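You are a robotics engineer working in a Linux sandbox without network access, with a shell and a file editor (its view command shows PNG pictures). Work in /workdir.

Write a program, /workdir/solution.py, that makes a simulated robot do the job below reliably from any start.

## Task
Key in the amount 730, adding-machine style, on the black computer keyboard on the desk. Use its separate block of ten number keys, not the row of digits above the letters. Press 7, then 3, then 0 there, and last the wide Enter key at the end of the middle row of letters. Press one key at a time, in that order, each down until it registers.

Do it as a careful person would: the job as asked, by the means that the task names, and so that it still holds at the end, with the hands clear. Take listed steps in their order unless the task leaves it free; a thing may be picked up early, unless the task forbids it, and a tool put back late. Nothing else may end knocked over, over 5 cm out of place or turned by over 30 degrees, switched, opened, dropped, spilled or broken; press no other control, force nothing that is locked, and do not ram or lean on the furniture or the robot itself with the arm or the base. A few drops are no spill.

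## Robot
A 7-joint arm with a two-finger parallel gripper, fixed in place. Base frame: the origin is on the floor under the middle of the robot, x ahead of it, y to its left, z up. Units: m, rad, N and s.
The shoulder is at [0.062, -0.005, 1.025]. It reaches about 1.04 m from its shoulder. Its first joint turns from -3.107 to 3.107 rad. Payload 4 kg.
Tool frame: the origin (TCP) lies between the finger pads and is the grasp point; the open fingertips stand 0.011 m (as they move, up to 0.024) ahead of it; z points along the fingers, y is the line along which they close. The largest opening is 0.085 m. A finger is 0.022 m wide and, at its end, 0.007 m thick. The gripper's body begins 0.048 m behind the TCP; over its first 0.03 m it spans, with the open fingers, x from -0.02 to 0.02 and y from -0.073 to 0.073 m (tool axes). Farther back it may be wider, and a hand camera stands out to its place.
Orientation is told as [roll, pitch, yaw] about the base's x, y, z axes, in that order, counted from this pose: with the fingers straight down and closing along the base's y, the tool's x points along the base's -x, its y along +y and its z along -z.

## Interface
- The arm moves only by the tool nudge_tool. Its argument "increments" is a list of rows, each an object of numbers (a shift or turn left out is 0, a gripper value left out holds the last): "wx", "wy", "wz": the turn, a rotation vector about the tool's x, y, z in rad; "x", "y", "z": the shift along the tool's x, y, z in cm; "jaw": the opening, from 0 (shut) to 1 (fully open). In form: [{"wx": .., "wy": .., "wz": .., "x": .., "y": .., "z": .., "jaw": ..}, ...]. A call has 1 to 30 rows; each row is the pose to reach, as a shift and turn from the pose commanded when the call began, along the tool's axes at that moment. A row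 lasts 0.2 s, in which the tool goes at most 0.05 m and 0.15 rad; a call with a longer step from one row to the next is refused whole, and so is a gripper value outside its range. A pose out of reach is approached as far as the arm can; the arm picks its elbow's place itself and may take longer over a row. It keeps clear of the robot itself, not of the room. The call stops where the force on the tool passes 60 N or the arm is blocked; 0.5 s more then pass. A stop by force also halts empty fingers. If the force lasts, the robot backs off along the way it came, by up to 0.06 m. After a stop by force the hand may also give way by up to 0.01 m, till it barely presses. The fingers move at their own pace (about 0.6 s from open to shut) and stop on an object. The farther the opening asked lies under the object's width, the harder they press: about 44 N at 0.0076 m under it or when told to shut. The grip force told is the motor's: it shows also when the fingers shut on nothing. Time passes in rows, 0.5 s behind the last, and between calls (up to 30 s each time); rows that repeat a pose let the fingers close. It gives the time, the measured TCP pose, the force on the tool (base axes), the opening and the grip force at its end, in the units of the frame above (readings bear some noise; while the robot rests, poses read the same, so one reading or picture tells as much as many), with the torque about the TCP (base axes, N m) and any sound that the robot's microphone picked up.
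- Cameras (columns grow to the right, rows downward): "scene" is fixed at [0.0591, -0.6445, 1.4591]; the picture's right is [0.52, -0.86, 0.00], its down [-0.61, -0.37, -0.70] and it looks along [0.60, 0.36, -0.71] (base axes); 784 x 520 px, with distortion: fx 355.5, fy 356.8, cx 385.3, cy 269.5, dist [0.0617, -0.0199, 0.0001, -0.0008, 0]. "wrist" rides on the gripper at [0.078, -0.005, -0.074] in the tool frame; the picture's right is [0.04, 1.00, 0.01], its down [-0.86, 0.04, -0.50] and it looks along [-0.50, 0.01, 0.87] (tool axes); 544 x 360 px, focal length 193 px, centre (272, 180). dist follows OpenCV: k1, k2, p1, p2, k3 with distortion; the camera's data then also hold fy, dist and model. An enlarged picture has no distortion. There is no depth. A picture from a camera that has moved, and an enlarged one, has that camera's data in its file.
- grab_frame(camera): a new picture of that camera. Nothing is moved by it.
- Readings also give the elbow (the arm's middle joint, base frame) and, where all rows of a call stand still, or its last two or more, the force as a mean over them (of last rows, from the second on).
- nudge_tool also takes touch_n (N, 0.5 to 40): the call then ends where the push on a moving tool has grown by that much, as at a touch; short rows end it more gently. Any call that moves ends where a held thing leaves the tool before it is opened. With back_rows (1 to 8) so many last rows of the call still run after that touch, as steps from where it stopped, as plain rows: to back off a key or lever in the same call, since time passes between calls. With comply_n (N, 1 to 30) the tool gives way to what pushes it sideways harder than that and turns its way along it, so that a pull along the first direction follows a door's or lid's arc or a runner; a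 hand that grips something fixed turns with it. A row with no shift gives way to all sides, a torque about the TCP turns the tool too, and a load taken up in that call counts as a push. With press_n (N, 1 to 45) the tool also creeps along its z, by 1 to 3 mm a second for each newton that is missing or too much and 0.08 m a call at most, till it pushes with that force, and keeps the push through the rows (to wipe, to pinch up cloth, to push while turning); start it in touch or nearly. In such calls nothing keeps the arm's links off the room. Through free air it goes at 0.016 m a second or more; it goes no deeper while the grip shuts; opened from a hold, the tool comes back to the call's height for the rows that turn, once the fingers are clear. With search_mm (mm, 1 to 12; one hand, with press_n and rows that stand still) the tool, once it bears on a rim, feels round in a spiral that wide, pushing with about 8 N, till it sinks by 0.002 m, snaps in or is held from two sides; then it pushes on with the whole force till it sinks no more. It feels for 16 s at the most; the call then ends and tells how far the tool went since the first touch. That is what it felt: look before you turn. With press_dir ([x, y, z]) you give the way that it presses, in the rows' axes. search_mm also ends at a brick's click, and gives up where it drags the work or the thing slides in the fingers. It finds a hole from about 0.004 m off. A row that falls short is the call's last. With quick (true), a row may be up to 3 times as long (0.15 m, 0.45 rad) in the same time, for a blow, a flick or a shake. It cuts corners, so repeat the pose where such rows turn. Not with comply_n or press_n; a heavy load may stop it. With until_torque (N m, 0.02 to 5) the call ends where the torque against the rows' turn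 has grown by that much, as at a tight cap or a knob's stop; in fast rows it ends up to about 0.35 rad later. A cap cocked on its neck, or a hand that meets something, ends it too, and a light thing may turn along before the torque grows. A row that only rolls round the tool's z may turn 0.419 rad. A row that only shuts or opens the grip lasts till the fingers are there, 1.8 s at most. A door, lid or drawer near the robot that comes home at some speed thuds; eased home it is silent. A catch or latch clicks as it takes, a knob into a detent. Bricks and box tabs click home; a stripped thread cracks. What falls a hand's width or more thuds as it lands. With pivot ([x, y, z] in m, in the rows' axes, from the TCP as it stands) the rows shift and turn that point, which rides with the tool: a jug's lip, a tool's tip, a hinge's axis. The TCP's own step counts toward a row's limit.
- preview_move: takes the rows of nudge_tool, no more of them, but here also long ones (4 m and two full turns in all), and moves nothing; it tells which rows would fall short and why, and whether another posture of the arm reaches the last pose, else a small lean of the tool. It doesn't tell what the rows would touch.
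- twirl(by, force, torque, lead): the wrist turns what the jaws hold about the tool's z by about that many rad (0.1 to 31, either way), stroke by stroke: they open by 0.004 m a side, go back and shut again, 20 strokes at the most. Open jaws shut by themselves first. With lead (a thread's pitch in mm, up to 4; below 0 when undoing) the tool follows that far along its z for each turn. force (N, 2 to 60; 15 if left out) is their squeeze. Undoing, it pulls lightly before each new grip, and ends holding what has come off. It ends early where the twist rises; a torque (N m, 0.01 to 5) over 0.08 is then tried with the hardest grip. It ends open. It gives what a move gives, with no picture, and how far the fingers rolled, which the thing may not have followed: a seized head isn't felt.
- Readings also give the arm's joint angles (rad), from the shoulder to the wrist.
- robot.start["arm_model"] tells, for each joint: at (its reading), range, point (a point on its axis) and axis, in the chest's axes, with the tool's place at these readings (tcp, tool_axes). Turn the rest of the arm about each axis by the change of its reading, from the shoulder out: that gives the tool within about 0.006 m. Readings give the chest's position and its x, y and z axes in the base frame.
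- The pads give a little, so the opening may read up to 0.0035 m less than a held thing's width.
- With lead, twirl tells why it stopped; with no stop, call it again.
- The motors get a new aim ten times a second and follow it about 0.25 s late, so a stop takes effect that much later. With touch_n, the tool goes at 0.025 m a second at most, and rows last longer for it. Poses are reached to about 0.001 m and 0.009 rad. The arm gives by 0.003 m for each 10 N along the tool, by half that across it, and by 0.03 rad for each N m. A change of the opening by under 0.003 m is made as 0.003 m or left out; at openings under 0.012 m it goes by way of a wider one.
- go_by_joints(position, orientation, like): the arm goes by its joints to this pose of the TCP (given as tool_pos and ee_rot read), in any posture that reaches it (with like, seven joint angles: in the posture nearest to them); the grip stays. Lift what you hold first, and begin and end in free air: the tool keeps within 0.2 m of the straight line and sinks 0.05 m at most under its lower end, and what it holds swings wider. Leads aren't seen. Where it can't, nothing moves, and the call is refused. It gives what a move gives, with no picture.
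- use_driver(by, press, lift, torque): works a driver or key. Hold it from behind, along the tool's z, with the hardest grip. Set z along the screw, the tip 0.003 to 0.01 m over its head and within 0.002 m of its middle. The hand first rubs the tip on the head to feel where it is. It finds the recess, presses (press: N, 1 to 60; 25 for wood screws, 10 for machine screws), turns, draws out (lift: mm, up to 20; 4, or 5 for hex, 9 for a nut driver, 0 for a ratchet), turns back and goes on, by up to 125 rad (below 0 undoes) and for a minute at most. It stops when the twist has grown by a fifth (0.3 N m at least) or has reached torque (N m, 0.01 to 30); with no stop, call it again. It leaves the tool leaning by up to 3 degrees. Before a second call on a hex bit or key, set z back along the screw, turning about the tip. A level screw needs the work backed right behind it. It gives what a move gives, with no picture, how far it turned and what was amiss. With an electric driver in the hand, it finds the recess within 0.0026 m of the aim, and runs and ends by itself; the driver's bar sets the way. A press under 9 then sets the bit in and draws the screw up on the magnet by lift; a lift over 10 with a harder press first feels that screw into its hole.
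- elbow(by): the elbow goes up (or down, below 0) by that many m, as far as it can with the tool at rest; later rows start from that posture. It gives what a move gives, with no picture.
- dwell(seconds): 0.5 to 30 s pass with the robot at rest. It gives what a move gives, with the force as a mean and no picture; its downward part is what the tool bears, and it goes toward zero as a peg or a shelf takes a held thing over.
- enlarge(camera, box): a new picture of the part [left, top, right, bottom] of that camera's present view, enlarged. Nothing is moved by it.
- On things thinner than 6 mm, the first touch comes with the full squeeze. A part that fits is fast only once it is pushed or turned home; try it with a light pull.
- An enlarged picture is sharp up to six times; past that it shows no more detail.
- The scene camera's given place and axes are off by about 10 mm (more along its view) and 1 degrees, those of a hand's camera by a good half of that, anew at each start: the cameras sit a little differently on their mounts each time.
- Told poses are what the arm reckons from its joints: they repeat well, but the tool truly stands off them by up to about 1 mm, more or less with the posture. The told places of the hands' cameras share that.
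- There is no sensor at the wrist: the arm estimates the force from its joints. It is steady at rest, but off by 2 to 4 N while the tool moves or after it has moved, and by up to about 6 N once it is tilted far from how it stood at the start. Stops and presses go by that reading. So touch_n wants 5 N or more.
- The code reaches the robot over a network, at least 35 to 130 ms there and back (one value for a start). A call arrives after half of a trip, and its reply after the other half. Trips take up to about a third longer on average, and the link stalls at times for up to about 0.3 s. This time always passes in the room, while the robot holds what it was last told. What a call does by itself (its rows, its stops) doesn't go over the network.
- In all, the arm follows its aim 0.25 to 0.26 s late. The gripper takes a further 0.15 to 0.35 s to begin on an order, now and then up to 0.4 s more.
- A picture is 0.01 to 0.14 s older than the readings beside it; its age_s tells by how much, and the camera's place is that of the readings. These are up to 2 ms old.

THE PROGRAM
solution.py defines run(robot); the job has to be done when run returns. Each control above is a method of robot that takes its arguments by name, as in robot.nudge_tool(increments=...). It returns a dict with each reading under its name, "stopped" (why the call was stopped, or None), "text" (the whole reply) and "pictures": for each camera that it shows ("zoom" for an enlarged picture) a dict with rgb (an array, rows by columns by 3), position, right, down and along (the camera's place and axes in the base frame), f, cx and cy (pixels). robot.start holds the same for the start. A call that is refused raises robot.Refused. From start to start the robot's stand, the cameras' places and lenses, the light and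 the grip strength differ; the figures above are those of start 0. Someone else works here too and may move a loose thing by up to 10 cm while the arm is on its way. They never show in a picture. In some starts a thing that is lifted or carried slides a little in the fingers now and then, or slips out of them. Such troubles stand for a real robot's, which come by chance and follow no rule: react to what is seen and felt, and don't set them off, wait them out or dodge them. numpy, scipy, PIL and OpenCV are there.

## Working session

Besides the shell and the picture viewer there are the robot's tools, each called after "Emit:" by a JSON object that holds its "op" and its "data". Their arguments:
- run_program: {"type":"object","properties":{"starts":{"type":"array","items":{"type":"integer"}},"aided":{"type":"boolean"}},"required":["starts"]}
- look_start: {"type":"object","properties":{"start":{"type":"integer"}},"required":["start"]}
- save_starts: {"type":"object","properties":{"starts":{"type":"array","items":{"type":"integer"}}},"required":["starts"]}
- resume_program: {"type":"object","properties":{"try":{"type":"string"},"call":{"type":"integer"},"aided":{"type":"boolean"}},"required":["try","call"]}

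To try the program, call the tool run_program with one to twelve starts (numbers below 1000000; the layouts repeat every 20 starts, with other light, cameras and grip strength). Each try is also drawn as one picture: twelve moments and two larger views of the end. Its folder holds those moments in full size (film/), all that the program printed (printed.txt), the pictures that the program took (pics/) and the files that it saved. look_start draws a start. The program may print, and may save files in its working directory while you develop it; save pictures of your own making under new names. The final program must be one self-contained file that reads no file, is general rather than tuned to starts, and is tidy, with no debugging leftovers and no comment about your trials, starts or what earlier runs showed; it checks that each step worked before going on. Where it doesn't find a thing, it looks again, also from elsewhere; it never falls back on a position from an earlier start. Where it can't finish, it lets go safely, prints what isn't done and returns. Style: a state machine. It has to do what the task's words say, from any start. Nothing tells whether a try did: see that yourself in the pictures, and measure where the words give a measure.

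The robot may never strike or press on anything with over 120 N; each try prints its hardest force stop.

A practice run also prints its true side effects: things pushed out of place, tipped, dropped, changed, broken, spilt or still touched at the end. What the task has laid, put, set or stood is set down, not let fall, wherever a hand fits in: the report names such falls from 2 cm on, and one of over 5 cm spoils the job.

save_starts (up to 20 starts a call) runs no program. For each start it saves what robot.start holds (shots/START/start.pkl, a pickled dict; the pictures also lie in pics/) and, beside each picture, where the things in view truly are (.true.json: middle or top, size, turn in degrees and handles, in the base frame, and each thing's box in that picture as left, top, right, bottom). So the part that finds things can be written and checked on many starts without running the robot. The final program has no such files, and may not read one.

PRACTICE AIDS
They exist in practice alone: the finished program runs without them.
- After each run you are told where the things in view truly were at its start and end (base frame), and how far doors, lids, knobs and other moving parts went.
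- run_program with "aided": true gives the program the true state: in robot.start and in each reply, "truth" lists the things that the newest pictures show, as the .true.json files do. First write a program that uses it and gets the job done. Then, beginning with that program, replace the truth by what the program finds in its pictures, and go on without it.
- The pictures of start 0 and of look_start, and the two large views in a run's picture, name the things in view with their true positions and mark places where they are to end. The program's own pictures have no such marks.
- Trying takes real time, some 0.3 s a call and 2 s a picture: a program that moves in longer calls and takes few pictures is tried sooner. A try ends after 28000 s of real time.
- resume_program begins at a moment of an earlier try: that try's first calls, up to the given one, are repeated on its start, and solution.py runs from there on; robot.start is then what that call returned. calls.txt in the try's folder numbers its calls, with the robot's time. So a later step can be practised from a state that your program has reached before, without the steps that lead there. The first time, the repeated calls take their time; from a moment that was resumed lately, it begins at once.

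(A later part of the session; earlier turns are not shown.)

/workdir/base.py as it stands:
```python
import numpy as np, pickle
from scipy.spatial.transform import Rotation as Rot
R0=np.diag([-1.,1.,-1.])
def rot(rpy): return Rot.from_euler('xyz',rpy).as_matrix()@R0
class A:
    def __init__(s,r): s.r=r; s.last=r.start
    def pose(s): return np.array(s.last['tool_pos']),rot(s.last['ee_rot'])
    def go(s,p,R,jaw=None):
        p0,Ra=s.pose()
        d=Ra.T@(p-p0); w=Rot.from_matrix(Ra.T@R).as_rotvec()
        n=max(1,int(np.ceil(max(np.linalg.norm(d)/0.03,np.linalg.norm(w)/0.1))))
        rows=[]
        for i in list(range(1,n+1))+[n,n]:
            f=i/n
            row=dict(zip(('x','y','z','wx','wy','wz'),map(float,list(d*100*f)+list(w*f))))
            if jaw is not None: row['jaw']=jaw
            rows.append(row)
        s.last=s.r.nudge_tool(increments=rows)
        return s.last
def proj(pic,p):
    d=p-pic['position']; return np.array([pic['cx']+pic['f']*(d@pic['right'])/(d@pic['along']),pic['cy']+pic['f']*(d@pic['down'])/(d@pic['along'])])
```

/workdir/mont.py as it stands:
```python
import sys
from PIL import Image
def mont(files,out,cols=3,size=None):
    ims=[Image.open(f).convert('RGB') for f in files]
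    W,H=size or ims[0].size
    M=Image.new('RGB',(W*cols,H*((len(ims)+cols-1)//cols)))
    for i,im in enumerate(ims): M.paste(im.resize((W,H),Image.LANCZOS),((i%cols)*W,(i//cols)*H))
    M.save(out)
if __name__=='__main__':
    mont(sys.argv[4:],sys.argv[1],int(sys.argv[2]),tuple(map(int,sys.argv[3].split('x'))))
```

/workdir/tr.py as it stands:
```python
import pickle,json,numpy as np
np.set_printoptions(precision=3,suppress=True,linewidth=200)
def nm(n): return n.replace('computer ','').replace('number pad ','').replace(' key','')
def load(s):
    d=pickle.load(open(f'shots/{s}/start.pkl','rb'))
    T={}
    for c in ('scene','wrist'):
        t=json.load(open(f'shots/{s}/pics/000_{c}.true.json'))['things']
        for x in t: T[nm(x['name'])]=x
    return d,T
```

Emit:
{"op": "run_program", "data": {"starts": [3], "aided": true}}

```text
start 3: the program ran to its end; ended at 49 s after 45 calls; force stops 0; side effects: none; picture: runs/004_start3/film.png
truly, at the start (base frame, m): computer number pad 7 key middle [0.697, -0.275, 0.761], slid to -0.0 (shut 0.0, open 0.003); computer number pad 3 key middle [0.638, -0.271, 0.761], slid to -0.0 (shut 0.0, open 0.003); computer number pad 0 key middle [0.656, -0.227, 0.761], slid to -0.0 (shut 0.0, open 0.003); computer enter key middle [0.721, -0.2, 0.761], slid to -0.0 (shut 0.0, open 0.003); laptop lid middle [0.441, -0.174, 0.762], turned to -0.0 degrees (shut 0.0, open 112.0); laptop middle [0.443, -0.177, 0.75], turned -142.0 degrees; display cable plug middle [0.505, -0.288, 0.75], turned -142.0 degrees; computer number pad 2 key middle [0.654, -0.257, 0.761], slid to -0.0 (shut 0.0, open 0.003); computer number pad 1 key middle [0.67, -0.243, 0.761], slid to -0.0 (shut 0.0, open 0.003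); cream tube middle [0.483, -0.383, 0.838], turned -159.0 degrees; computer m key middle [0.762, -0.138, 0.761], slid to -0.0 (shut 0.0, open 0.003); computer space key middle [0.783, -0.088, 0.761], slid to -0.0 (shut 0.0, open 0.003); computer l key middle [0.75, -0.176, 0.761], slid to -0.0 (shut 0.0, open 0.003); computer number pad 5 key middle [0.667, -0.273, 0.761], slid to -0.0 (shut 0.0, open 0.003); computer number pad 4 key middle [0.683, -0.259, 0.761], slid to -0.0 (shut 0.0, open 0.003); computer number pad 6 key middle [0.651, -0.287, 0.761], slid to -0.0 (shut 0.0, open 0.003)
truly, at the end (base frame, m): computer number pad 7 key middle [0.697, -0.275, 0.761], slid to -0.0 (shut 0.0, open 0.003); computer number pad 3 key middle [0.638, -0.271, 0.761], slid to -0.0 (shut 0.0, open 0.003); computer number pad 0 key middle [0.656, -0.227, 0.761], slid to -0.0 (shut 0.0, open 0.003); computer enter key middle [0.721, -0.2, 0.761], slid to -0.0 (shut 0.0, open 0.003); computer number pad 1 key middle [0.67, -0.243, 0.761], slid to -0.0 (shut 0.0, open 0.003); computer number pad 2 key middle [0.654, -0.257, 0.761], slid to -0.0 (shut 0.0, open 0.003); computer number pad 4 key middle [0.683, -0.259, 0.761], slid to -0.0 (shut 0.0, open 0.003); computer number pad 5 key middle [0.667, -0.273, 0.761], slid to -0.0 (shut 0.0, open 0.003); computer number pad 6 key middle [0.651, -0.287, 0.761], slid to -0.0 (shut 0.0, open 0.003); computer number pad 8 key middle [0.681, -0.289, 0.761], slid to -0.0 (shut 0.0, open 0.003); computer number pad 9 key middle [0.665, -0.303, 0.761], slid to -0.0 (shut 0.0, open 0.003); computer delete key middle [0.746, -0.234, 0.761], slid to -0.0 (shut 0.0, open 0.003); computer p key middle [0.753, -0.201, 0.761], slid to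 -0.0 (shut 0.0, open 0.003); computer l key middle [0.75, -0.176, 0.761], slid to -0.0 (shut 0.0, open 0.003); computer 0 key middle [0.771, -0.213, 0.761], slid to -0.0 (shut 0.0, open 0.003); computer o key middle [0.768, -0.188, 0.761], slid to -0.0 (shut 0.0, open 0.003)
truly, parts that move: computer number pad 7 key slides from 0 (shut) to 3 (open) mm: -0 at the start, -0 to 3 on the way, -0 at the end; computer number pad 3 key slides from 0 (shut) to 3 (open) mm: -0 at the start, -0 to -0 on the way, -0 at the end; computer number pad 0 key slides from 0 (shut) to 3 (open) mm: -0 at the start, -0 to -0 on the way, -0 at the end; computer enter key slides from 0 (shut) to 3 (open) mm: -0 at the start, -0 to -0 on the way, -0 at the end; laptop lid turns from 0 (shut) to 112 (open) degrees: -0 at the start, -0 to -0 on the way, -0 at the end; computer number pad 2 key slides from 0 (shut) to 3 (open) mm: -0 at the start, -0 to -0 on the way, -0 at the end; computer number pad 1 key slides from 0 (shut) to 3 (open) mm: -0 at the start, -0 to -0 on the way, -0 at the end; computer m key slides from 0 (shut) to 3 (open) mm: -0 at the start, -0 to -0 on the way, -0 at the end
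.873]
chest position: [0.0, -0.0001, 1.0248]
chest axes: [[1.0, 0.0, 0.0], [0.0, 1.0, 0.0], [0.0, 0.0, 1.0]]
clock: 32.5
tool_pos: [0.6337, -0.2694, 0.8183]
ee_rot: [-0.001, 0.004, -0.862]
force: [0.2, 1.1, -1.3]
ft_torque: [-0.14, 0.07, 0.0]
gripper_width: 0.0
grasp_force: 18.1
joint angles: [-0.703, 1.08, -0.684, 1.005, 0.628, 1.243, 2.384]
elbow: [0.3371, -0.2442, 1.2269]
joints allow a turn about the tool's z of: [6.109, -0.698]
a touch in row 17; it went on from row 21
chest position: [0.0, -0.0001, 1.0248]
chest axes: [[1.0, 0.0, 0.0], [0.0, 1.0, 0.0], [0.0, 0.0, 1.0]]
heard: click None
clock: 35.1
tool_pos: [0.6536, -0.2236, 0.7953]
ee_rot: [-0.004, 0.001, -0.869]
force: [-0.1, 0.5, 0.0]
mean force: [-0.14, 0.46, -0.39]
ft_torque: [-0.02, 0.02, -0.09]
gripper_width: 0.0
grasp_force: 17.7
joint angles: [-0.62, 1.107, -0.661, 1.023, 0.632, 1.197, 2.292]
elbow: [0.361, -0.223, 1.217]
joints allow a turn about the tool's z of: [6.109, -0.873]
chest position: [0.0, -0.0001, 1.0248]
chest axes: [[1.0, 0.0, 0.0], [0.0, 1.0, 0.0], [0.0, 0.0, 1.0]]
clock: 39.8
tool_pos: [0.6535, -0.2239, 0.8192]
ee_rot: [-0.004, 0.0, -0.869]
force: [-0.3, 0.1, 0.6]
ft_torque: [-0.01, 0.02, 0.01]
gripper_width: 0.0
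grasp_force: 18.8
joint angles: [-0.62, 1.075, -0.667, 1.004, 0.616, 1.239, 2.304]
elbow: [0.356, -0.2192, 1.228]
joints allow a turn about the tool's z of: [6.109, -0.873]
a touch in row 16; it went on from row 21
chest position: [0.0, -0.0001, 1.0248]
chest axes: [[1.0, 0.0, 0.0], [0.0, 1.0, 0.0], [0.0, 0.0, 1.0]]
heard: click None
clock: 42.5
tool_pos: [0.7199, -0.1983, 0.7961]
ee_rot: [-0.002, 0.0, -0.864]
force: [-0.3, 0.9, -0.2]
mean force: [-0.26, 0.9, -0.41]
ft_torque: [-0.08, -0.01, -0.04]
gripper_width: 0.0
grasp_force: 18.3
joint angles: [-0.459, 1.234, -0.639, 0.665, 0.614, 1.363, 2.351]
elbow: [0.4118, -0.1811, 1.167]
joints allow a turn about the tool's z of: [5.76, -0.698]
chest position: [0.0, -0.0001, 1.0248]
chest axes: [[1.0, 0.0, 0.0], [0.0, 1.0, 0.0], [0.0, 0.0, 1.0]]
clock: 47.6
tool_pos: [0.7197, -0.1982, 0.8184]
ee_rot: [0.0, 0.0, -0.862]
force: [-0.4, 1.4, 0.3]
ft_torque: [-0.17, -0.02, 0.01]
gripper_width: 0.0
grasp_force: 18.2
joint angles: [-0.454, 1.21, -0.637, 0.641, 0.6, 1.403, 2.363]
elbow: [0.4099, -0.1779, 1.1769]
joints allow a turn about the tool's z of: [5.76, -0.698]
a touch in row 18; it went on from row 21
chest position: [0.0, -0.0001, 1.0248]
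chest axes: [[1.0, 0.0, 0.0], [0.0, 1.0, 0.0], [0.0, 0.0, 1.0]]
heard: click None
```

```bash
cd /workdir; head -32 runs/004_start3/printed.txt; ls runs/004_start3/pics/*zoom.png; python3 mont.py pics/a.png 2 816x540 runs/004_start3/pics/*zoom.png
```

```text
0 0.03 [0.1, 1.4, -0.5] [0.17, 1.36, -0.5] {} [] None
1 0.0288 [0.2, 1.1, -0.6] [0.22, 1.18, -0.61] {} [] None
2 0.0279 [0.1, 0.4, 0.0] [0.12, 0.52, -0.11] {} [] None
3 0.0268 [0.1, 0.6, 0.4] [0.09, 0.55, 0.32] {} [] None
4 0.0257 [0.0, 0.5, 0.5] [0.02, 0.56, 0.48] {} [] None
5 0.0253 [0.6, 0.5, 1.1] [0.34, 0.57, 1.01] {'number pad 7 key': 0.0004} [] None
6 0.0245 [0.1, 0.7, 1.9] [0.08, 0.74, 1.68] {'number pad 7 key': 0.0012} [] None
7 0.024 [0.1, 0.7, 2.3] [0.07, 0.74, 2.13] {'number pad 7 key': 0.0016} [] None
8 0.0231 [0.3, 0.5, 3.4] [0.21, 0.51, 3.3] {'number pad 7 key': 0.0025} ['heard: click'] None
9 0.0226 [0.0, 0.6, 3.7] [-0.02, 0.6, 3.7] {'number pad 7 key': 0.003} [] None
10 0.0226 [-0.8, 0.9, 5.7] [-0.79, 0.92, 5.6] {'number pad 7 key': 0.003} [] None
11 0.0224 [-1.2, 1.1, 6.9] [-1.24, 1.07, 6.8] {'number pad 7 key': 0.003} [] None
12 0.0224 [-1.8, 1.3, 8.3] [-1.79, 1.31, 8.15] {'number pad 7 key': 0.003} [] None
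13 0.0224 [-2.4, 1.5, 9.6] [-2.28, 1.48, 9.33] {'number pad 7 key': 0.003} [] None
clock: 23.7
tool_pos: [0.7014, -0.2765, 0.7834]
ee_rot: [0.004, -0.003, -0.864]
force: [-2.4, 1.5, 9.6]
mean force: [-2.28, 1.48, 9.33]
ft_torque: [0.06, 0.13, 0.06]
gripper_width: 0.0
grasp_force: 14.9
joint angles: [-0.559, 1.274, -0.634, 0.606, 0.614, 1.367, 2.487]
elbow: [0.3971, -0.2181, 1.1509]
joints allow a turn about the tool's z of: [5.934, -0.524]
chest position: [-0.0002, -0.0, 1.0248]
chest axes: [[1.0, 0.0, 0.0003], [0.0, 1.0, -0.0001], [-0.0003, 0.0001, 1.0]] ['stopped', 'text', 'clock', 'tool_pos', 'ee_rot', 'force', 'mean force', 'ft_torque', 'gripper_width', 'grasp_force', 'joint angles', 'elbow', "joints allow a turn about the tool's z of", 'chest position', 'chest axes', 'truth', 'pictures']
clock: 24.9
tool_pos: [0.7014, -0.2764, 0.7972]
ee_rot: [0.002, 0.0, -0.864]
force: [0.2, -0.2, -0.5]
ft_torque: [-0.04, 0.11, 0.07]
runs/004_start3/pics/005_zoom.png
runs/004_start3/pics/037_zoom.png
runs/004_start3/pics/038_zoom.png
```

View /workdir/pics/a.png

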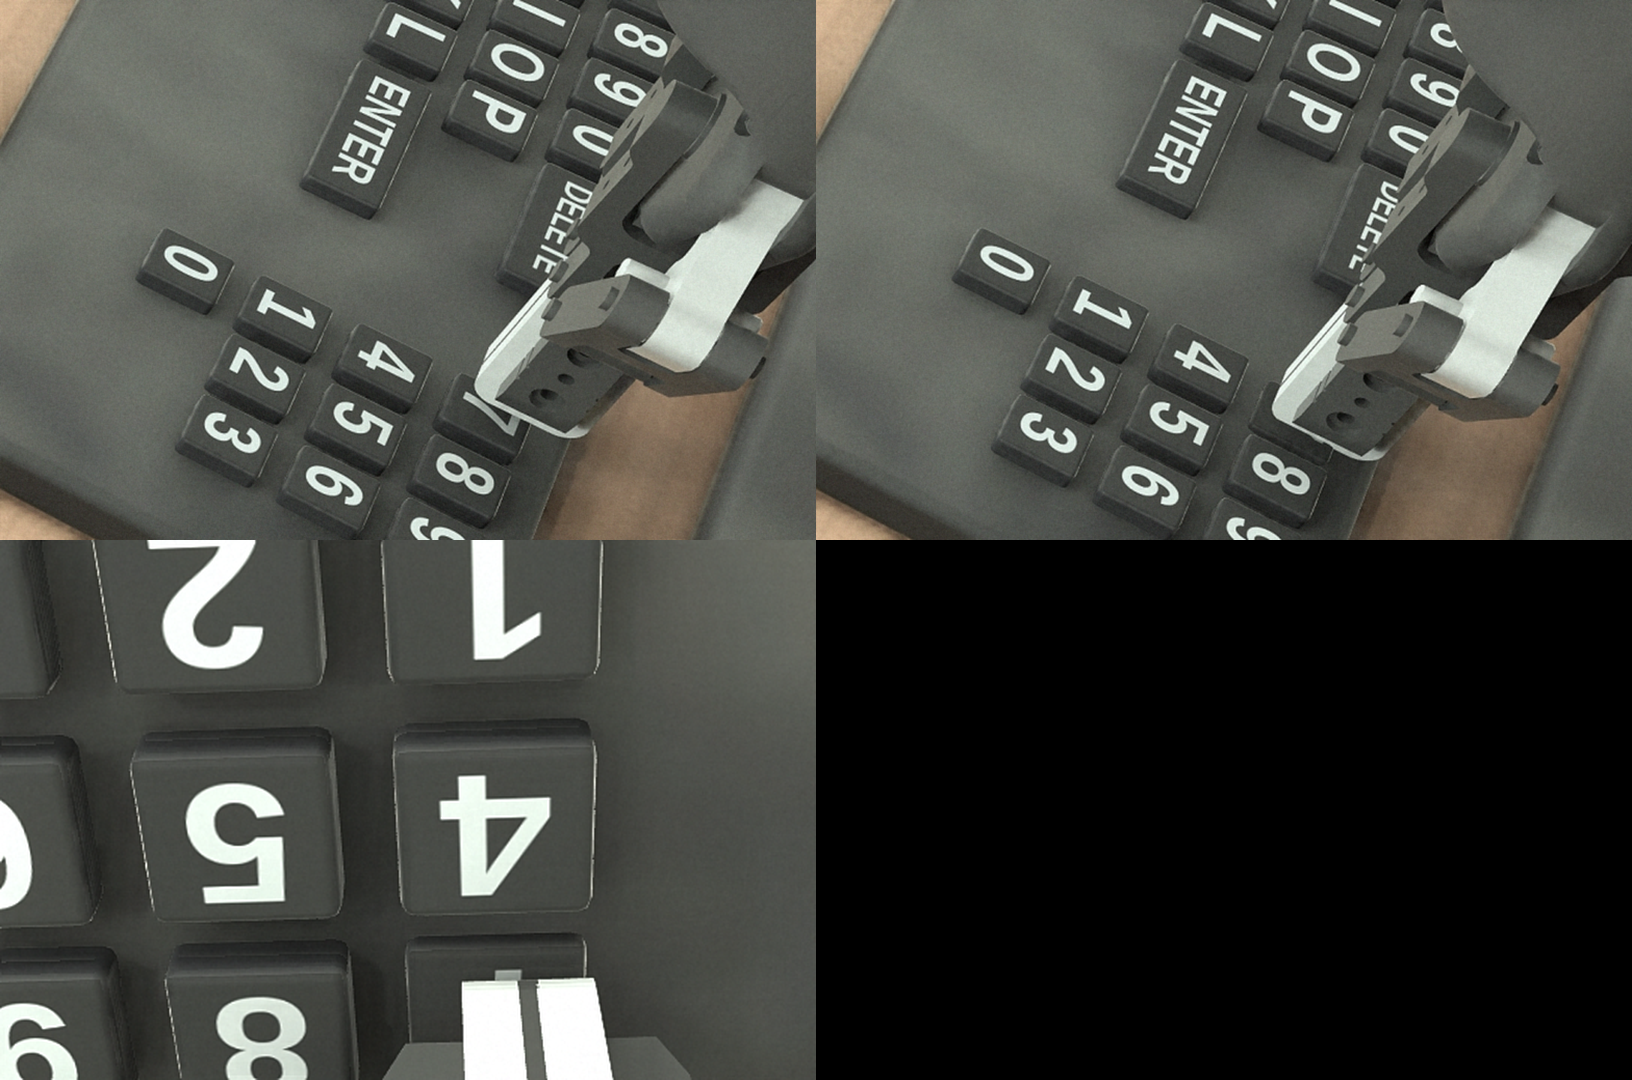

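```bash
cd /workdir; cat base.py > solution.py; cat >> solution.py <<'E'
def run(robot):
    a=A(robot); log=[]
    T={t['name']:np.array(t['centre']) for t in robot.start['truth'] if 'centre' in t}
    k7=T['computer number pad 7 key']; k0=T['computer number pad 0 key']; k3=T['computer number pad 3 key']; ke=T['computer enter key']
    v=(k7-k0); v/=np.linalg.norm(v); u=np.array([v[1],-v[0],0]); yaw=np.arctan2(v[1],v[0]); z=np.array([0,0,1.])
    R=rot([0,0,yaw])
    a.go(k0+0.2*z,R,0.)
    for k,off in ((k7,0.004*v+0.044*u),(k3,-0.004*v-0.0105*u)):
        a.go(k+0.045*z+off,R); a.go(k+0.035*z+off,R)
        rows=[{'z':0.1*i} for i in range(1,21)]+[{'z':-0.8},{'z':-1.5}]
        a.last=robot.nudge_tool(increments=rows,touch_n=9,back_rows=2)
        print(a.last['text'], {k:v for k,v in a.last.items() if k not in('text','truth')})
    a.go(k0+0.15*z,R)
E
```

```text
(no output)
```

Emit:
{"op": "run_program", "data": {"starts": [3], "aided": true}}

```text
start 3: the program ran to its end; ended at 22 s after 8 calls; force stops 0; side effects: pc keyboard key pad was pressed out of turn; pc keyboard key pad was pressed out of turn; picture: runs/005_start3/film.png
truly, at the start (base frame, m): computer number pad 7 key middle [0.697, -0.275, 0.761], slid to -0.0 (shut 0.0, open 0.003); computer number pad 3 key middle [0.638, -0.271, 0.761], slid to -0.0 (shut 0.0, open 0.003); computer number pad 0 key middle [0.656, -0.227, 0.761], slid to -0.0 (shut 0.0, open 0.003); computer enter key middle [0.721, -0.2, 0.761], slid to -0.0 (shut 0.0, open 0.003); laptop lid middle [0.441, -0.174, 0.762], turned to -0.0 degrees (shut 0.0, open 112.0); laptop middle [0.443, -0.177, 0.75], turned -142.0 degrees; display cable plug middle [0.505, -0.288, 0.75], turned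 -142.0 degrees; computer number pad 2 key middle [0.654, -0.257, 0.761], slid to -0.0 (shut 0.0, open 0.003); computer number pad 1 key middle [0.67, -0.243, 0.761], slid to -0.0 (shut 0.0, open 0.003); cream tube middle [0.483, -0.383, 0.838], turned -159.0 degrees; computer m key middle [0.762, -0.138, 0.761], slid to -0.0 (shut 0.0, open 0.003); computer space key middle [0.783, -0.088, 0.761], slid to -0.0 (shut 0.0, open 0.003); computer l key middle [0.75, -0.176, 0.761], slid to -0.0 (shut 0.0, open 0.003); computer number pad 5 key middle [0.667, -0.273, 0.761], slid to -0.0 (shut 0.0, open 0.003); computer number pad 4 key middle [0.683, -0.259, 0.761], slid to -0.0 (shut 0.0, open 0.003); computer number pad 6 key middle [0.651, -0.287, 0.761], slid to -0.0 (shut 0.0, open 0.003)
truly, at the end (base frame, m): computer number pad 7 key middle [0.697, -0.275, 0.761], slid to -0.0 (shut 0.0, open 0.003); computer number pad 3 key middle [0.638, -0.271, 0.761], slid to -0.0 (shut 0.0, open 0.003); computer number pad 0 key middle [0.656, -0.227, 0.761], slid to -0.0 (shut 0.0, open 0.003); computer enter key middle [0.721, -0.2, 0.761], slid to -0.0 (shut 0.0, open 0.003); computer number pad 1 key middle [0.67, -0.243, 0.761], slid to -0.0 (shut 0.0, open 0.003); computer number pad 2 key middle [0.654, -0.257, 0.761], slid to -0.0 (shut 0.0, open 0.003); computer number pad 4 key middle [0.683, -0.259, 0.761], slid to -0.0 (shut 0.0, open 0.003); computer number pad 5 key middle [0.667, -0.273, 0.761], slid to -0.0 (shut 0.0, open 0.003); computer number pad 6 key middle [0.651, -0.287, 0.761], slid to -0.0 (shut 0.0, open 0.003); computer number pad 8 key middle [0.681, -0.289, 0.761], slid to -0.0 (shut 0.0, open 0.003); computer number pad 9 key middle [0.665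, -0.303, 0.761], slid to -0.0 (shut 0.0, open 0.003); computer delete key middle [0.746, -0.234, 0.761], slid to -0.0 (shut 0.0, open 0.003); computer p key middle [0.753, -0.201, 0.761], slid to -0.0 (shut 0.0, open 0.003); computer l key middle [0.75, -0.176, 0.761], slid to -0.0 (shut 0.0, open 0.003); computer 0 key middle [0.771, -0.213, 0.761], slid to -0.0 (shut 0.0, open 0.003); computer o key middle [0.768, -0.188, 0.761], slid to -0.0 (shut 0.0, open 0.003)
truly, parts that move: computer number pad 7 key slides from 0 (shut) to 3 (open) mm: -0 at the start, -0 to -0 on the way, -0 at the end; computer number pad 3 key slides from 0 (shut) to 3 (open) mm: -0 at the start, -0 to -0 on the way, -0 at the end; computer number pad 0 key slides from 0 (shut) to 3 (open) mm: -0 at the start, -0 to -0 on the way, -0 at the end; computer enter key slides from 0 (shut) to 3 (open) mm: -0 at the start, -0 to -0 on the way, -0 at the end; laptop lid turns from 0 (shut) to 112 (open) degrees: -0 at the start, -0 to -0 on the way, -0 at the end; computer number pad 2 key slides from 0 (shut) to 3 (open) mm: -0 at the start, -0 to -0 on the way, -0 at the end; computer number pad 1 key slides from 0 (shut) to 3 (open) mm: -0 at the start, -0 to -0 on the way, -0 at the end; computer m key slides from 0 (shut) to 3 (open) mm: -0 at the start, -0 to -0 on the way, -0 at the end
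clock: 12.2
tool_pos: [0.6663, -0.3064, 0.8185]
ee_rot: [0.009, 0.0, -0.866]
force: [0.3, 0.8, -0.2]
ft_torque: [-0.07, 0.19, -0.04]
gripper_width: 0.0
grasp_force: 18.2
joint angles: [-0.665, 1.187, -0.686, 0.724, 0.635, 1.368, 2.501]
elbow: [0.3619, -0.245, 1.1859]
joints allow a turn about the tool's z of: [5.934, -0.524]
a touch in row 20; it went on from row 21
chest position: [0.0, -0.0001, 1.0248]
chest axes: [[1.0, 0.0, 0.0], [0.0, 1.0, 0.0], [0.0, 0.0, 1.0]]
heard: click {'stopped': None, 'clock': 12.2, 'tool_pos': [0.6663, -0.3064, 0.8185], 'ee_rot': [0.009, 0.0, -0.866], 'force': [0.3, 0.8, -0.2], 'ft_torque': [-0.07, 0.19, -0.04], 'gripper_width': 0.0, 'grasp_force': 18.2, 'joint angles': [-0.665, 1.187, -0.686, 0.724, 0.635, 1.368, 2.501], 'elbow': [0.3619, -0.245, 1.1859], "joints allow a turn about the tool's z of": [5.934, -0.524], 'a touch in row 20; it went on from row 21': '', 'chest position': [0.0, -0.0001, 1.0248], 'chest axes': [[1.0, 0.0, 0.0], [0.0, 1.0, 0.0], [0.0, 0.0, 1.0]], 'heard': 'click', 'pictures': {}}
clock: 20.0
tool_pos: [0.6436, -0.261, 0.8191]
ee_rot: [0.007, 0.0, -0.864]
force: [0.2, 0.2, -0.6]
ft_torque: [-0.02, 0.13, 0.0]
gripper_width: 0.0
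grasp_force: 18.1
joint angles: [-0.682, 1.087, -0.681, 0.986, 0.623, 1.244, 2.375]
elbow: [0.3431, -0.239, 1.2241]
joints allow a turn about the tool's z of: [6.109, -0.873]
a touch in row 19; it went on from row 21
chest position: [0.0, -0.0001, 1.0248]
chest axes: [[1.0, 0.0, 0.0], [0.0, 1.0, 0.0], [0.0, 0.0, 1.0]]
heard: click, click {'stopped': None, 'clock': 20.0, 'tool_pos': [0.6436, -0.261, 0.8191], 'ee_rot': [0.007, 0.0, -0.864], 'force': [0.2, 0.2, -0.6], 'ft_torque': [-0.02, 0.13, 0.0], 'gripper_width': 0.0, 'grasp_force': 18.1, 'joint angles': [-0.682, 1.087, -0.681, 0.986, 0.623, 1.244, 2.375], 'elbow': [0.3431, -0.239, 1.2241], "joints allow a turn about the tool's z of": [6.109, -0.873], 'a touch in row 19; it went on from row 21': '', 'chest position': [0.0, -0.0001, 1.0248], 'chest axes': [[1.0, 0.0, 0.0], [0.0, 1.0, 0.0], [0.0, 0.0, 1.0]], 'heard': 'click, click', 'pictures': {}}
```

Emit:
{"op": "save_starts", "data": {"starts": [20,23,31,51,1011,5007,777,123456]}}

```text
shots/20: start.pkl, pics/000_scene.true.json, pics/000_wrist.true.json
shots/23: start.pkl, pics/000_scene.true.json, pics/000_wrist.true.json
shots/31: start.pkl, pics/000_scene.true.json, pics/000_wrist.true.json
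shots/51: start.pkl, pics/000_scene.true.json, pics/000_wrist.true.json
shots/1011: start.pkl, pics/000_scene.true.json, pics/000_wrist.true.json
shots/5007: start.pkl, pics/000_scene.true.json, pics/000_wrist.true.json
shots/777: start.pkl, pics/000_scene.true.json, pics/000_wrist.true.json
shots/123456: start.pkl, pics/000_scene.true.json, pics/000_wrist.true.json
```

```bash
cd /workdir; python3 -c "
from tr import *
for s in [0,20,3,23,11,31,51,1011,7,5007,17,777,16,123456]:
    d,T=load(s)
    p=d['pictures']['scene']; w=d['pictures']['wrist']
    c={k:np.array(v.get('centre',v.get('top',[0,0,0]))) for k,v in T.items()}
    from base import rot
    R=rot(d['ee_rot'])
    print(s,'tool',np.array(d['tool_pos']),'7',c.get('7'),'ent',c.get('enter'),'cam',p['position'],w['f'],R.T@(w['position']-d['tool_pos']),R.T@w['along'], d['joint angles'][6])
"
python3 - <<'E'
import pickle,numpy as np,cv2
log=pickle.load(open('runs/003_start0/log.pkl','rb'))
k7=np.array([0.678,-0.142,0.760]); yaw=np.arctan2(-0.041,0.048)
v=np.array([np.cos(yaw),np.sin(yaw),0]);u=np.array([v[1],-v[0],0])
def ray(p,x,y): return p['along']+p['right']*(x-p['cx'])/p['f']+p['down']*(y-p['cy'])/p['f']
P=[list(r['pictures'].values())[0] for a,r in log]
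# monitor's lower front edge in three pictures (row at the column given)
A=[];b=[]
for p,(x,y) in ((P[1],(100,408/1.5)),(P[2],(100,(932-540)/1.5)),(P[4],(100,(1597-1080)/1.5))):
    r=ray(p,x,y); o=p['position']-k7
    n=np.array([r[2],-(r@v)]); n/=np.linalg.norm(n); A.append(n); b.append(n@[o@v,o[2]])
print(np.linalg.lstsq(np.array(A),np.array(b),rcond=None)[:2])
E
```

```text
0 tool [0.47  0.274 1.029] 7 [ 0.678 -0.142  0.757] ent [ 0.69  -0.064  0.757] cam [ 0.059 -0.644  1.459] 193.2 [ 0.078 -0.005 -0.073] [-0.5    0.007  0.866] 2.445
20 tool [ 0.542 -0.044  1.022] 7 [ 0.678 -0.142  0.757] ent [ 0.69  -0.064  0.757] cam [0.223 0.636 1.307] 202.6 [ 0.079  0.    -0.076] [-0.494  0.036  0.869] -2.786
3 tool [ 0.459 -0.012  1.034] 7 [ 0.697 -0.275  0.761] ent [ 0.721 -0.2    0.761] cam [ 0.052 -0.64   1.463] 193.8 [ 0.077 -0.005 -0.076] [-0.473 -0.035  0.88 ] 2.742
23 tool [ 0.503 -0.205  0.971] 7 [ 0.697 -0.276  0.761] ent [ 0.721 -0.2    0.761] cam [0.219 0.492 1.461] 188.6 [ 0.076 -0.003 -0.078] [-0.466  0.063  0.882] -2.4
11 tool [ 0.375 -0.252  1.012] 7 [ 0.764 -0.108  0.763] ent [ 0.775 -0.03   0.763] cam [0.394 0.639 1.467] 217.4 [ 0.085  0.006 -0.077] [-0.494 -0.051  0.868] -2.382
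31 tool [0.521 0.02  0.955] 7 [ 0.764 -0.108  0.763] ent [ 0.775 -0.03   0.763] cam [0.227 0.489 1.468] 223.7 [ 0.085  0.001 -0.077] [-0.44  -0.063  0.896] 2.405
51 tool [ 0.484 -0.247  0.991] 7 [ 0.764 -0.108  0.763] ent [ 0.775 -0.03   0.763] cam [0.23  0.489 1.315] 177.8 [ 0.077  0.004 -0.078] [-0.435  0.005  0.9  ] -2.4
1011 tool [0.418 0.193 1.014] 7 [ 0.764 -0.108  0.763] ent [ 0.775 -0.03   0.763] cam [ 0.057 -0.488  1.469] 200.5 [ 0.078 -0.003 -0.073] [-0.477  0.013  0.878] 2.417
7 tool [ 0.533 -0.108  1.009] 7 [ 0.746 -0.147  0.753] ent [ 0.754 -0.069  0.753] cam [ 0.23  -0.644  1.296] 181.2 [ 0.085 -0.006 -0.074] [-0.387 -0.06   0.92 ] -2.615
5007 tool [ 0.489 -0.238  0.986] 7 [ 0.746 -0.147  0.753] ent [ 0.754 -0.069  0.753] cam [0.062 0.491 1.304] 196.4 [ 0.085 -0.005 -0.079] [-0.486 -0.059  0.872] -2.403
17 tool [0.427 0.284 1.005] 7 [ 0.728 -0.124  0.766] ent [ 0.741 -0.045  0.766] cam [ 0.219 -0.487  1.311] 178.8 [ 0.082 -0.005 -0.075] [-0.409  0.06   0.911] 2.381
777 tool [0.455 0.063 1.056] 7 [ 0.728 -0.123  0.766] ent [ 0.741 -0.045  0.766] cam [0.228 0.638 1.474] 210.9 [ 0.084  0.005 -0.073] [-0.353  0.021  0.935] 2.604
16 tool [ 0.324 -0.394  1.042] 7 [ 0.712 -0.226  0.761] ent [ 0.737 -0.151  0.761] cam [0.062 0.492 1.47 ] 181.6 [ 0.083  0.001 -0.076] [-0.397  0.068  0.915] -2.011
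123456 tool [ 0.316 -0.334  1.019] 7 [ 0.712 -0.226  0.761] ent [ 0.737 -0.151  0.761] cam [0.059 0.492 1.465] 190.6 [ 0.075 -0.002 -0.077] [-0.442  0.008  0.897] -2.215
(array([0.16795134, 0.04636793]), array([6.29738819e-06]))
```

```bash
cd /workdir; cat > vis.py <<'E'
import numpy as np, cv2
def rays(pic, pixels):
    pixels = np.asarray(pixels, float)
    x = (pixels[:, 0] - pic['cx']) / pic['f']
    y = (pixels[:, 1] - pic['cy']) / pic['f']
    return pic['along'] + x[:, None] * pic['right'] + y[:, None] * pic['down']
def onto_plane(pic, pixels, height):
    d = rays(pic, pixels)
    t = (height - pic['position'][2]) / np.minimum(d[:, 2], -1e-3)
    return pic['position'] + t[:, None] * d
def project(pic, pts):
    d = np.atleast_2d(pts) - pic['position']
    depth = np.maximum(d @ pic['along'], 1e-3)
    return np.column_stack([pic['cx'] + pic['f'] * (d @ pic['right']) / depth, pic['cy'] + pic['f'] * (d @ pic['down']) / depth])
def legends(pic, height):
    grey = cv2.GaussianBlur(pic['rgb'].min(axis=2).astype(np.float32), (0, 0), 0.6)
    rows, cols = grey.shape
    middle = onto_plane(pic, [[cols / 2, rows / 3]], height)[0]
    px_per_m = pic['f'] / ((middle - pic['position']) @ pic['along'])
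    size = int(np.clip(0.012 * px_per_m, 7, 61)) | 1
    kernel = np.ones((size, size), np.uint8)
    ground = cv2.morphologyEx(grey, cv2.MORPH_OPEN, kernel)
    lift = grey - ground
    peak = cv2.dilate(lift, kernel)
    mask = (lift > 0.5 * peak) & (peak > 18) & (peak > 0.6 * ground)
    outlines, _ = cv2.findContours(mask.astype(np.uint8), cv2.RETR_EXTERNAL, cv2.CHAIN_APPROX_NONE)
    found = []
    for o in outlines:
        o = o[:, 0]
        if len(o) < 4 or o.min() < 1 or o[:, 0].max() > cols - 2 or o[:, 1].max() > rows - 2: continue
        flat = onto_plane(pic, o, height)[:, :2] * 1000
        (x, y), radius = cv2.minEnclosingCircle(flat.astype(np.float32))
        if 2.5 < radius < 10: found.append([x / 1000, y / 1000, height, radius])
    return np.array(found).reshape(-1, 4), mask
E
python3 - <<'E'
import pickle,numpy as np,cv2
from vis import *
np.set_printoptions(precision=1,suppress=True,linewidth=200)
log=pickle.load(open('runs/003_start0/log.pkl','rb'))
k7=np.array([0.678,-0.142,0.760]); yaw=np.arctan2(-0.041,0.048)
v=np.array([np.cos(yaw),np.sin(yaw),0]);u=np.array([v[1],-v[0],0])
P=[list(r['pictures'].values())[0] for a,r in log]
out=[]
for p in P:
    f,m=legends(p,0.76)
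    im=cv2.resize(p['rgb'][:,:,::-1],None,fx=1.5,fy=1.5)
    for q in project(p,f[:,:3]): cv2.circle(im,tuple(int(round(a*1.5)) for a in q),3,(0,0,255),-1)
    out.append(im)
cv2.imwrite('pics/a.png',np.vstack([np.hstack(out[i:i+2]) for i in (0,2)]))
f,m=legends(P[2],0.76)
q=np.column_stack([(f[:,:3]-k7)@u,(f[:,:3]-k7)@v])*1000
for r in range(4):
    s=abs(q[:,1]-q[:,1].max()+21*r)<9
    o=np.argsort(q[s,0]); print(q[s][o,0]);print(q[s][o,1]); print(f[s][o,3])
E
```

```text
[-222.    62.4]
[230.9 232.2]
[9.8 4.5]
[ 54.   77.  303.1]
[218.7 214.5 219.6]
[3.  6.4 3.8]
[-163.1 -127.4]
[185.5 191.3]
[4.2 4.6]
[-218.6  244.8]
[177.6 160.8]
[2.6 4.9]
```

View /workdir/pics/a.png

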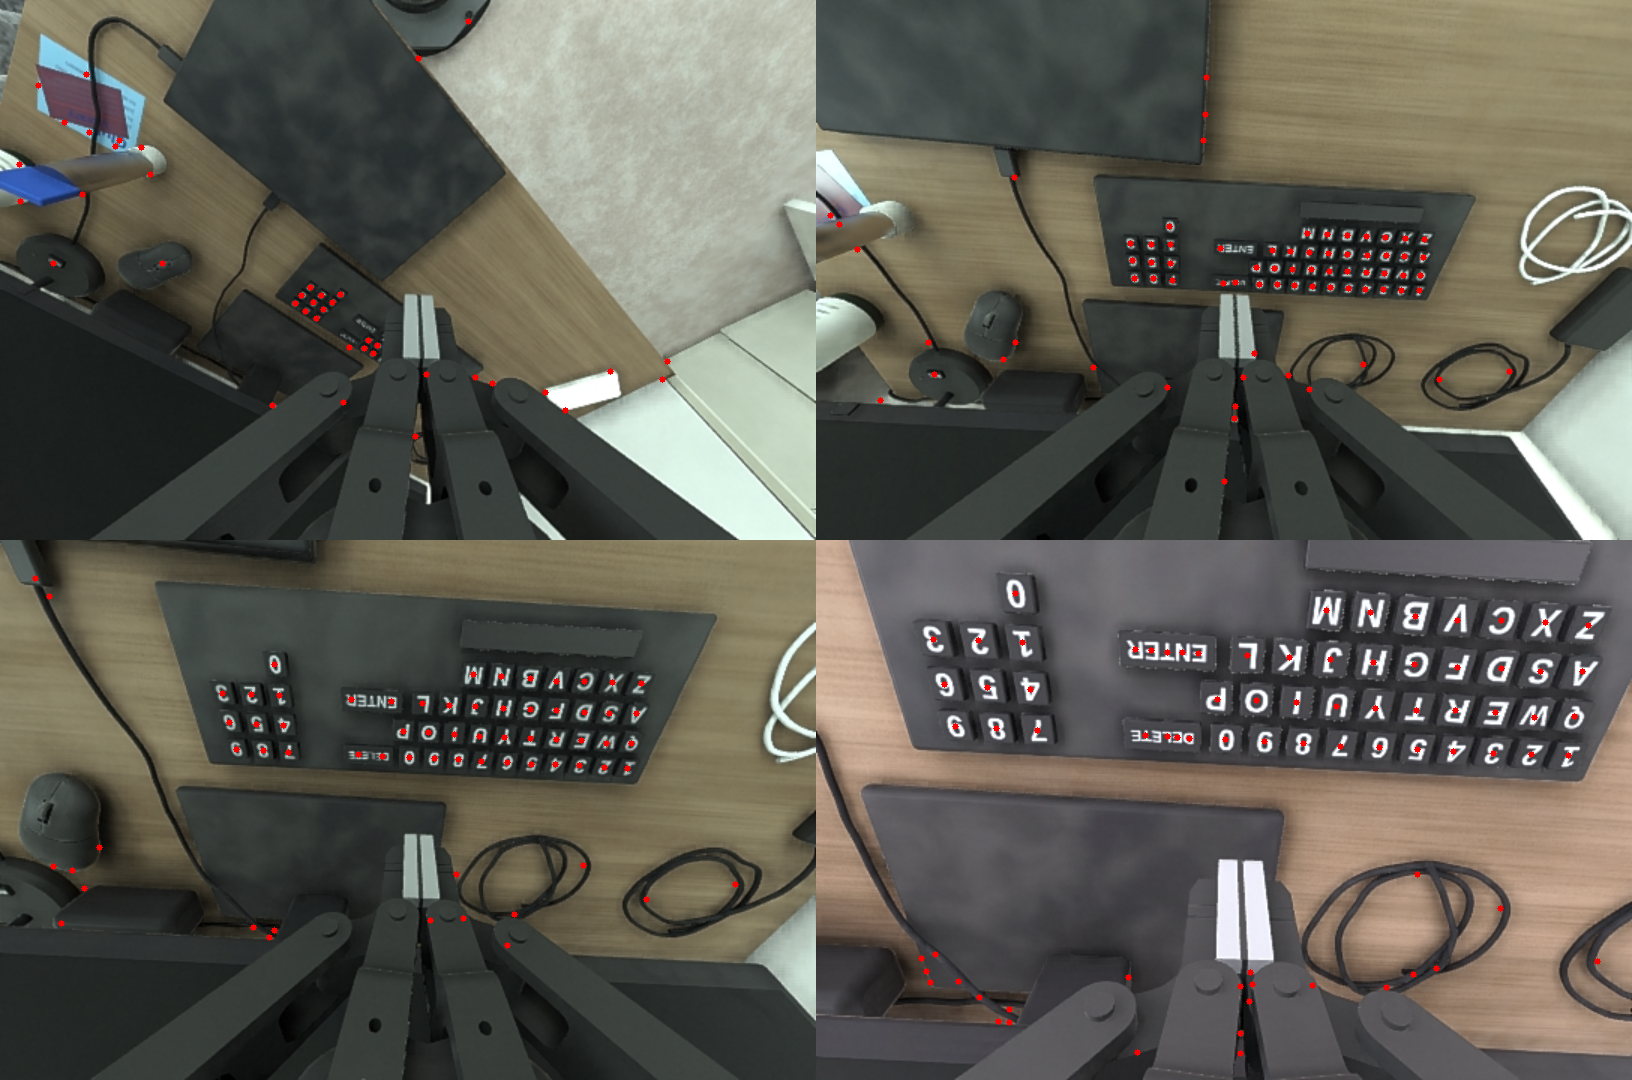

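```bash
cd /workdir; python3 - <<'E'
import pickle,numpy as np,cv2
from vis import *
np.set_printoptions(precision=1,suppress=True,linewidth=200)
log=pickle.load(open('runs/003_start0/log.pkl','rb'))
k7=np.array([0.678,-0.142,0.760]); yaw=np.arctan2(-0.041,0.048)
v=np.array([np.cos(yaw),np.sin(yaw),0]);u=np.array([v[1],-v[0],0])
P=[list(r['pictures'].values())[0] for a,r in log]
f,m=legends(P[3],0.76)
q=np.column_stack([(f[:,:3]-k7)@u,(f[:,:3]-k7)@v])*1000
for r in range(4):
    s=abs(q[:,1]+21*r)<10
    o=np.argsort(q[s,0]); print(q[s][o,0]);print(q[s][o,1]); print(f[s][o,3]);print()
from tr import *
acc={}
for s in list(range(20))+[20,23,31,51,1011,5007,777,123456]:
    d,T=load(s)
    if '7' not in T: continue
    c={k:np.array(v['centre']) for k,v in T.items() if v.get('moves')=='slides'}
    M={'7':(0,0),'3':(42,-42),'0':(0,-63),'enter':(-67.4,-42)}
    a=np.array([complex(*M[k]) for k in M]); b=np.array([complex(*c[k][:2])*1000 for k in M])
    r=np.vdot(a-a.mean(),b-b.mean()); sc=abs(r)/np.vdot(a-a.mean(),a-a.mean()).real; r/=abs(r)
    for k in c: acc.setdefault(k,[]).append((complex(*c[k][:2])*1000-b.mean())/r+a.mean())
    acc.setdefault('scale',[]).append(sc*1000)
for k,x in acc.items(): print(k,len(x),np.round(np.mean(x),1),np.round(np.std(x),2))
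E
```

```text
[-271.7 -252.6 -233.3 -212.7 -194.2 -174.7 -154.6 -135.5 -116.   -96.1  -77.5  -71.3  -66.2  -55.4   -0.4   20.    40.8]
[ 2.4  2.4  2.5  2.3  2.3  1.8  1.8  1.4  1.   0.7  0.8  0.3  0.4  0.4 -0.1 -0.6 -1. ]
[5.6 5.7 5.5 5.6 5.7 5.2 6.  5.4 5.2 5.3 3.  3.1 3.  7.5 6.  5.5 5.3]

[-266.3 -247.2 -227.5 -207.7 -188.4 -168.8 -149.5 -129.7 -110.2  -91.2   -0.6   19.9   40.4]
[-17.7 -16.6 -18.3 -18.5 -18.1 -17.9 -18.5 -19.5 -19.6 -19.7 -20.8 -21.  -21.6]
[5.7 6.9 6.6 7.  6.  6.2 6.1 5.2 5.5 6.  5.6 5.8 5.3]

[-260.9 -241.4 -223.1 -202.7 -182.7 -163.2 -143.4 -123.9 -104.6  -82.1  -74.7  -67.4  -60.3  -52.7   -1.    19.3   40.1]
[-39.3 -38.5 -39.  -38.8 -39.2 -39.5 -39.9 -40.2 -40.2 -40.6 -40.8 -40.1 -40.8 -41.2 -42.  -42.4 -42.1]
[6.3 5.6 6.1 6.  5.8 6.7 5.8 7.  6.4 4.4 4.5 3.9 4.6 4.5 5.8 5.9 5.5]

[-255.3 -235.7 -216.1 -197.  -177.9 -157.8 -138.1   -1.8]
[-58.9 -59.  -59.4 -58.7 -59.8 -60.4 -60.4 -62.3]
[6.4 7.  5.6 6.3 6.4 6.8 7.3 5.3]

7 27 (-0.1-0j) 0.33
3 27 (41.9-42j) 0.32
0 27 (-0.1-63j) 0.33
enter 27 (-67.1-41.9j) 0.3
space 2 (-187.1-86.4j) 0.21
scale 27 997.0 3.13
monitor power 12 (280.4+83.5j) 0.98
2 9 (20.8-42j) 0.43
1 9 (-0.1-41.8j) 0.41
m 3 (-138.7-62.9j) 0.54
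l 4 (-104.8-41.6j) 0.6
5 9 (20.8-21j) 0.49
4 8 (-0-21.3j) 0.45
6 10 (42.1-20.9j) 0.5
9 6 (42.1-0j) 0.33
8 4 (20.9-0.1j) 0.12
k 1 (-124.9-43j) 0.0
n 1 (-158.4-63.5j) 0.0
```

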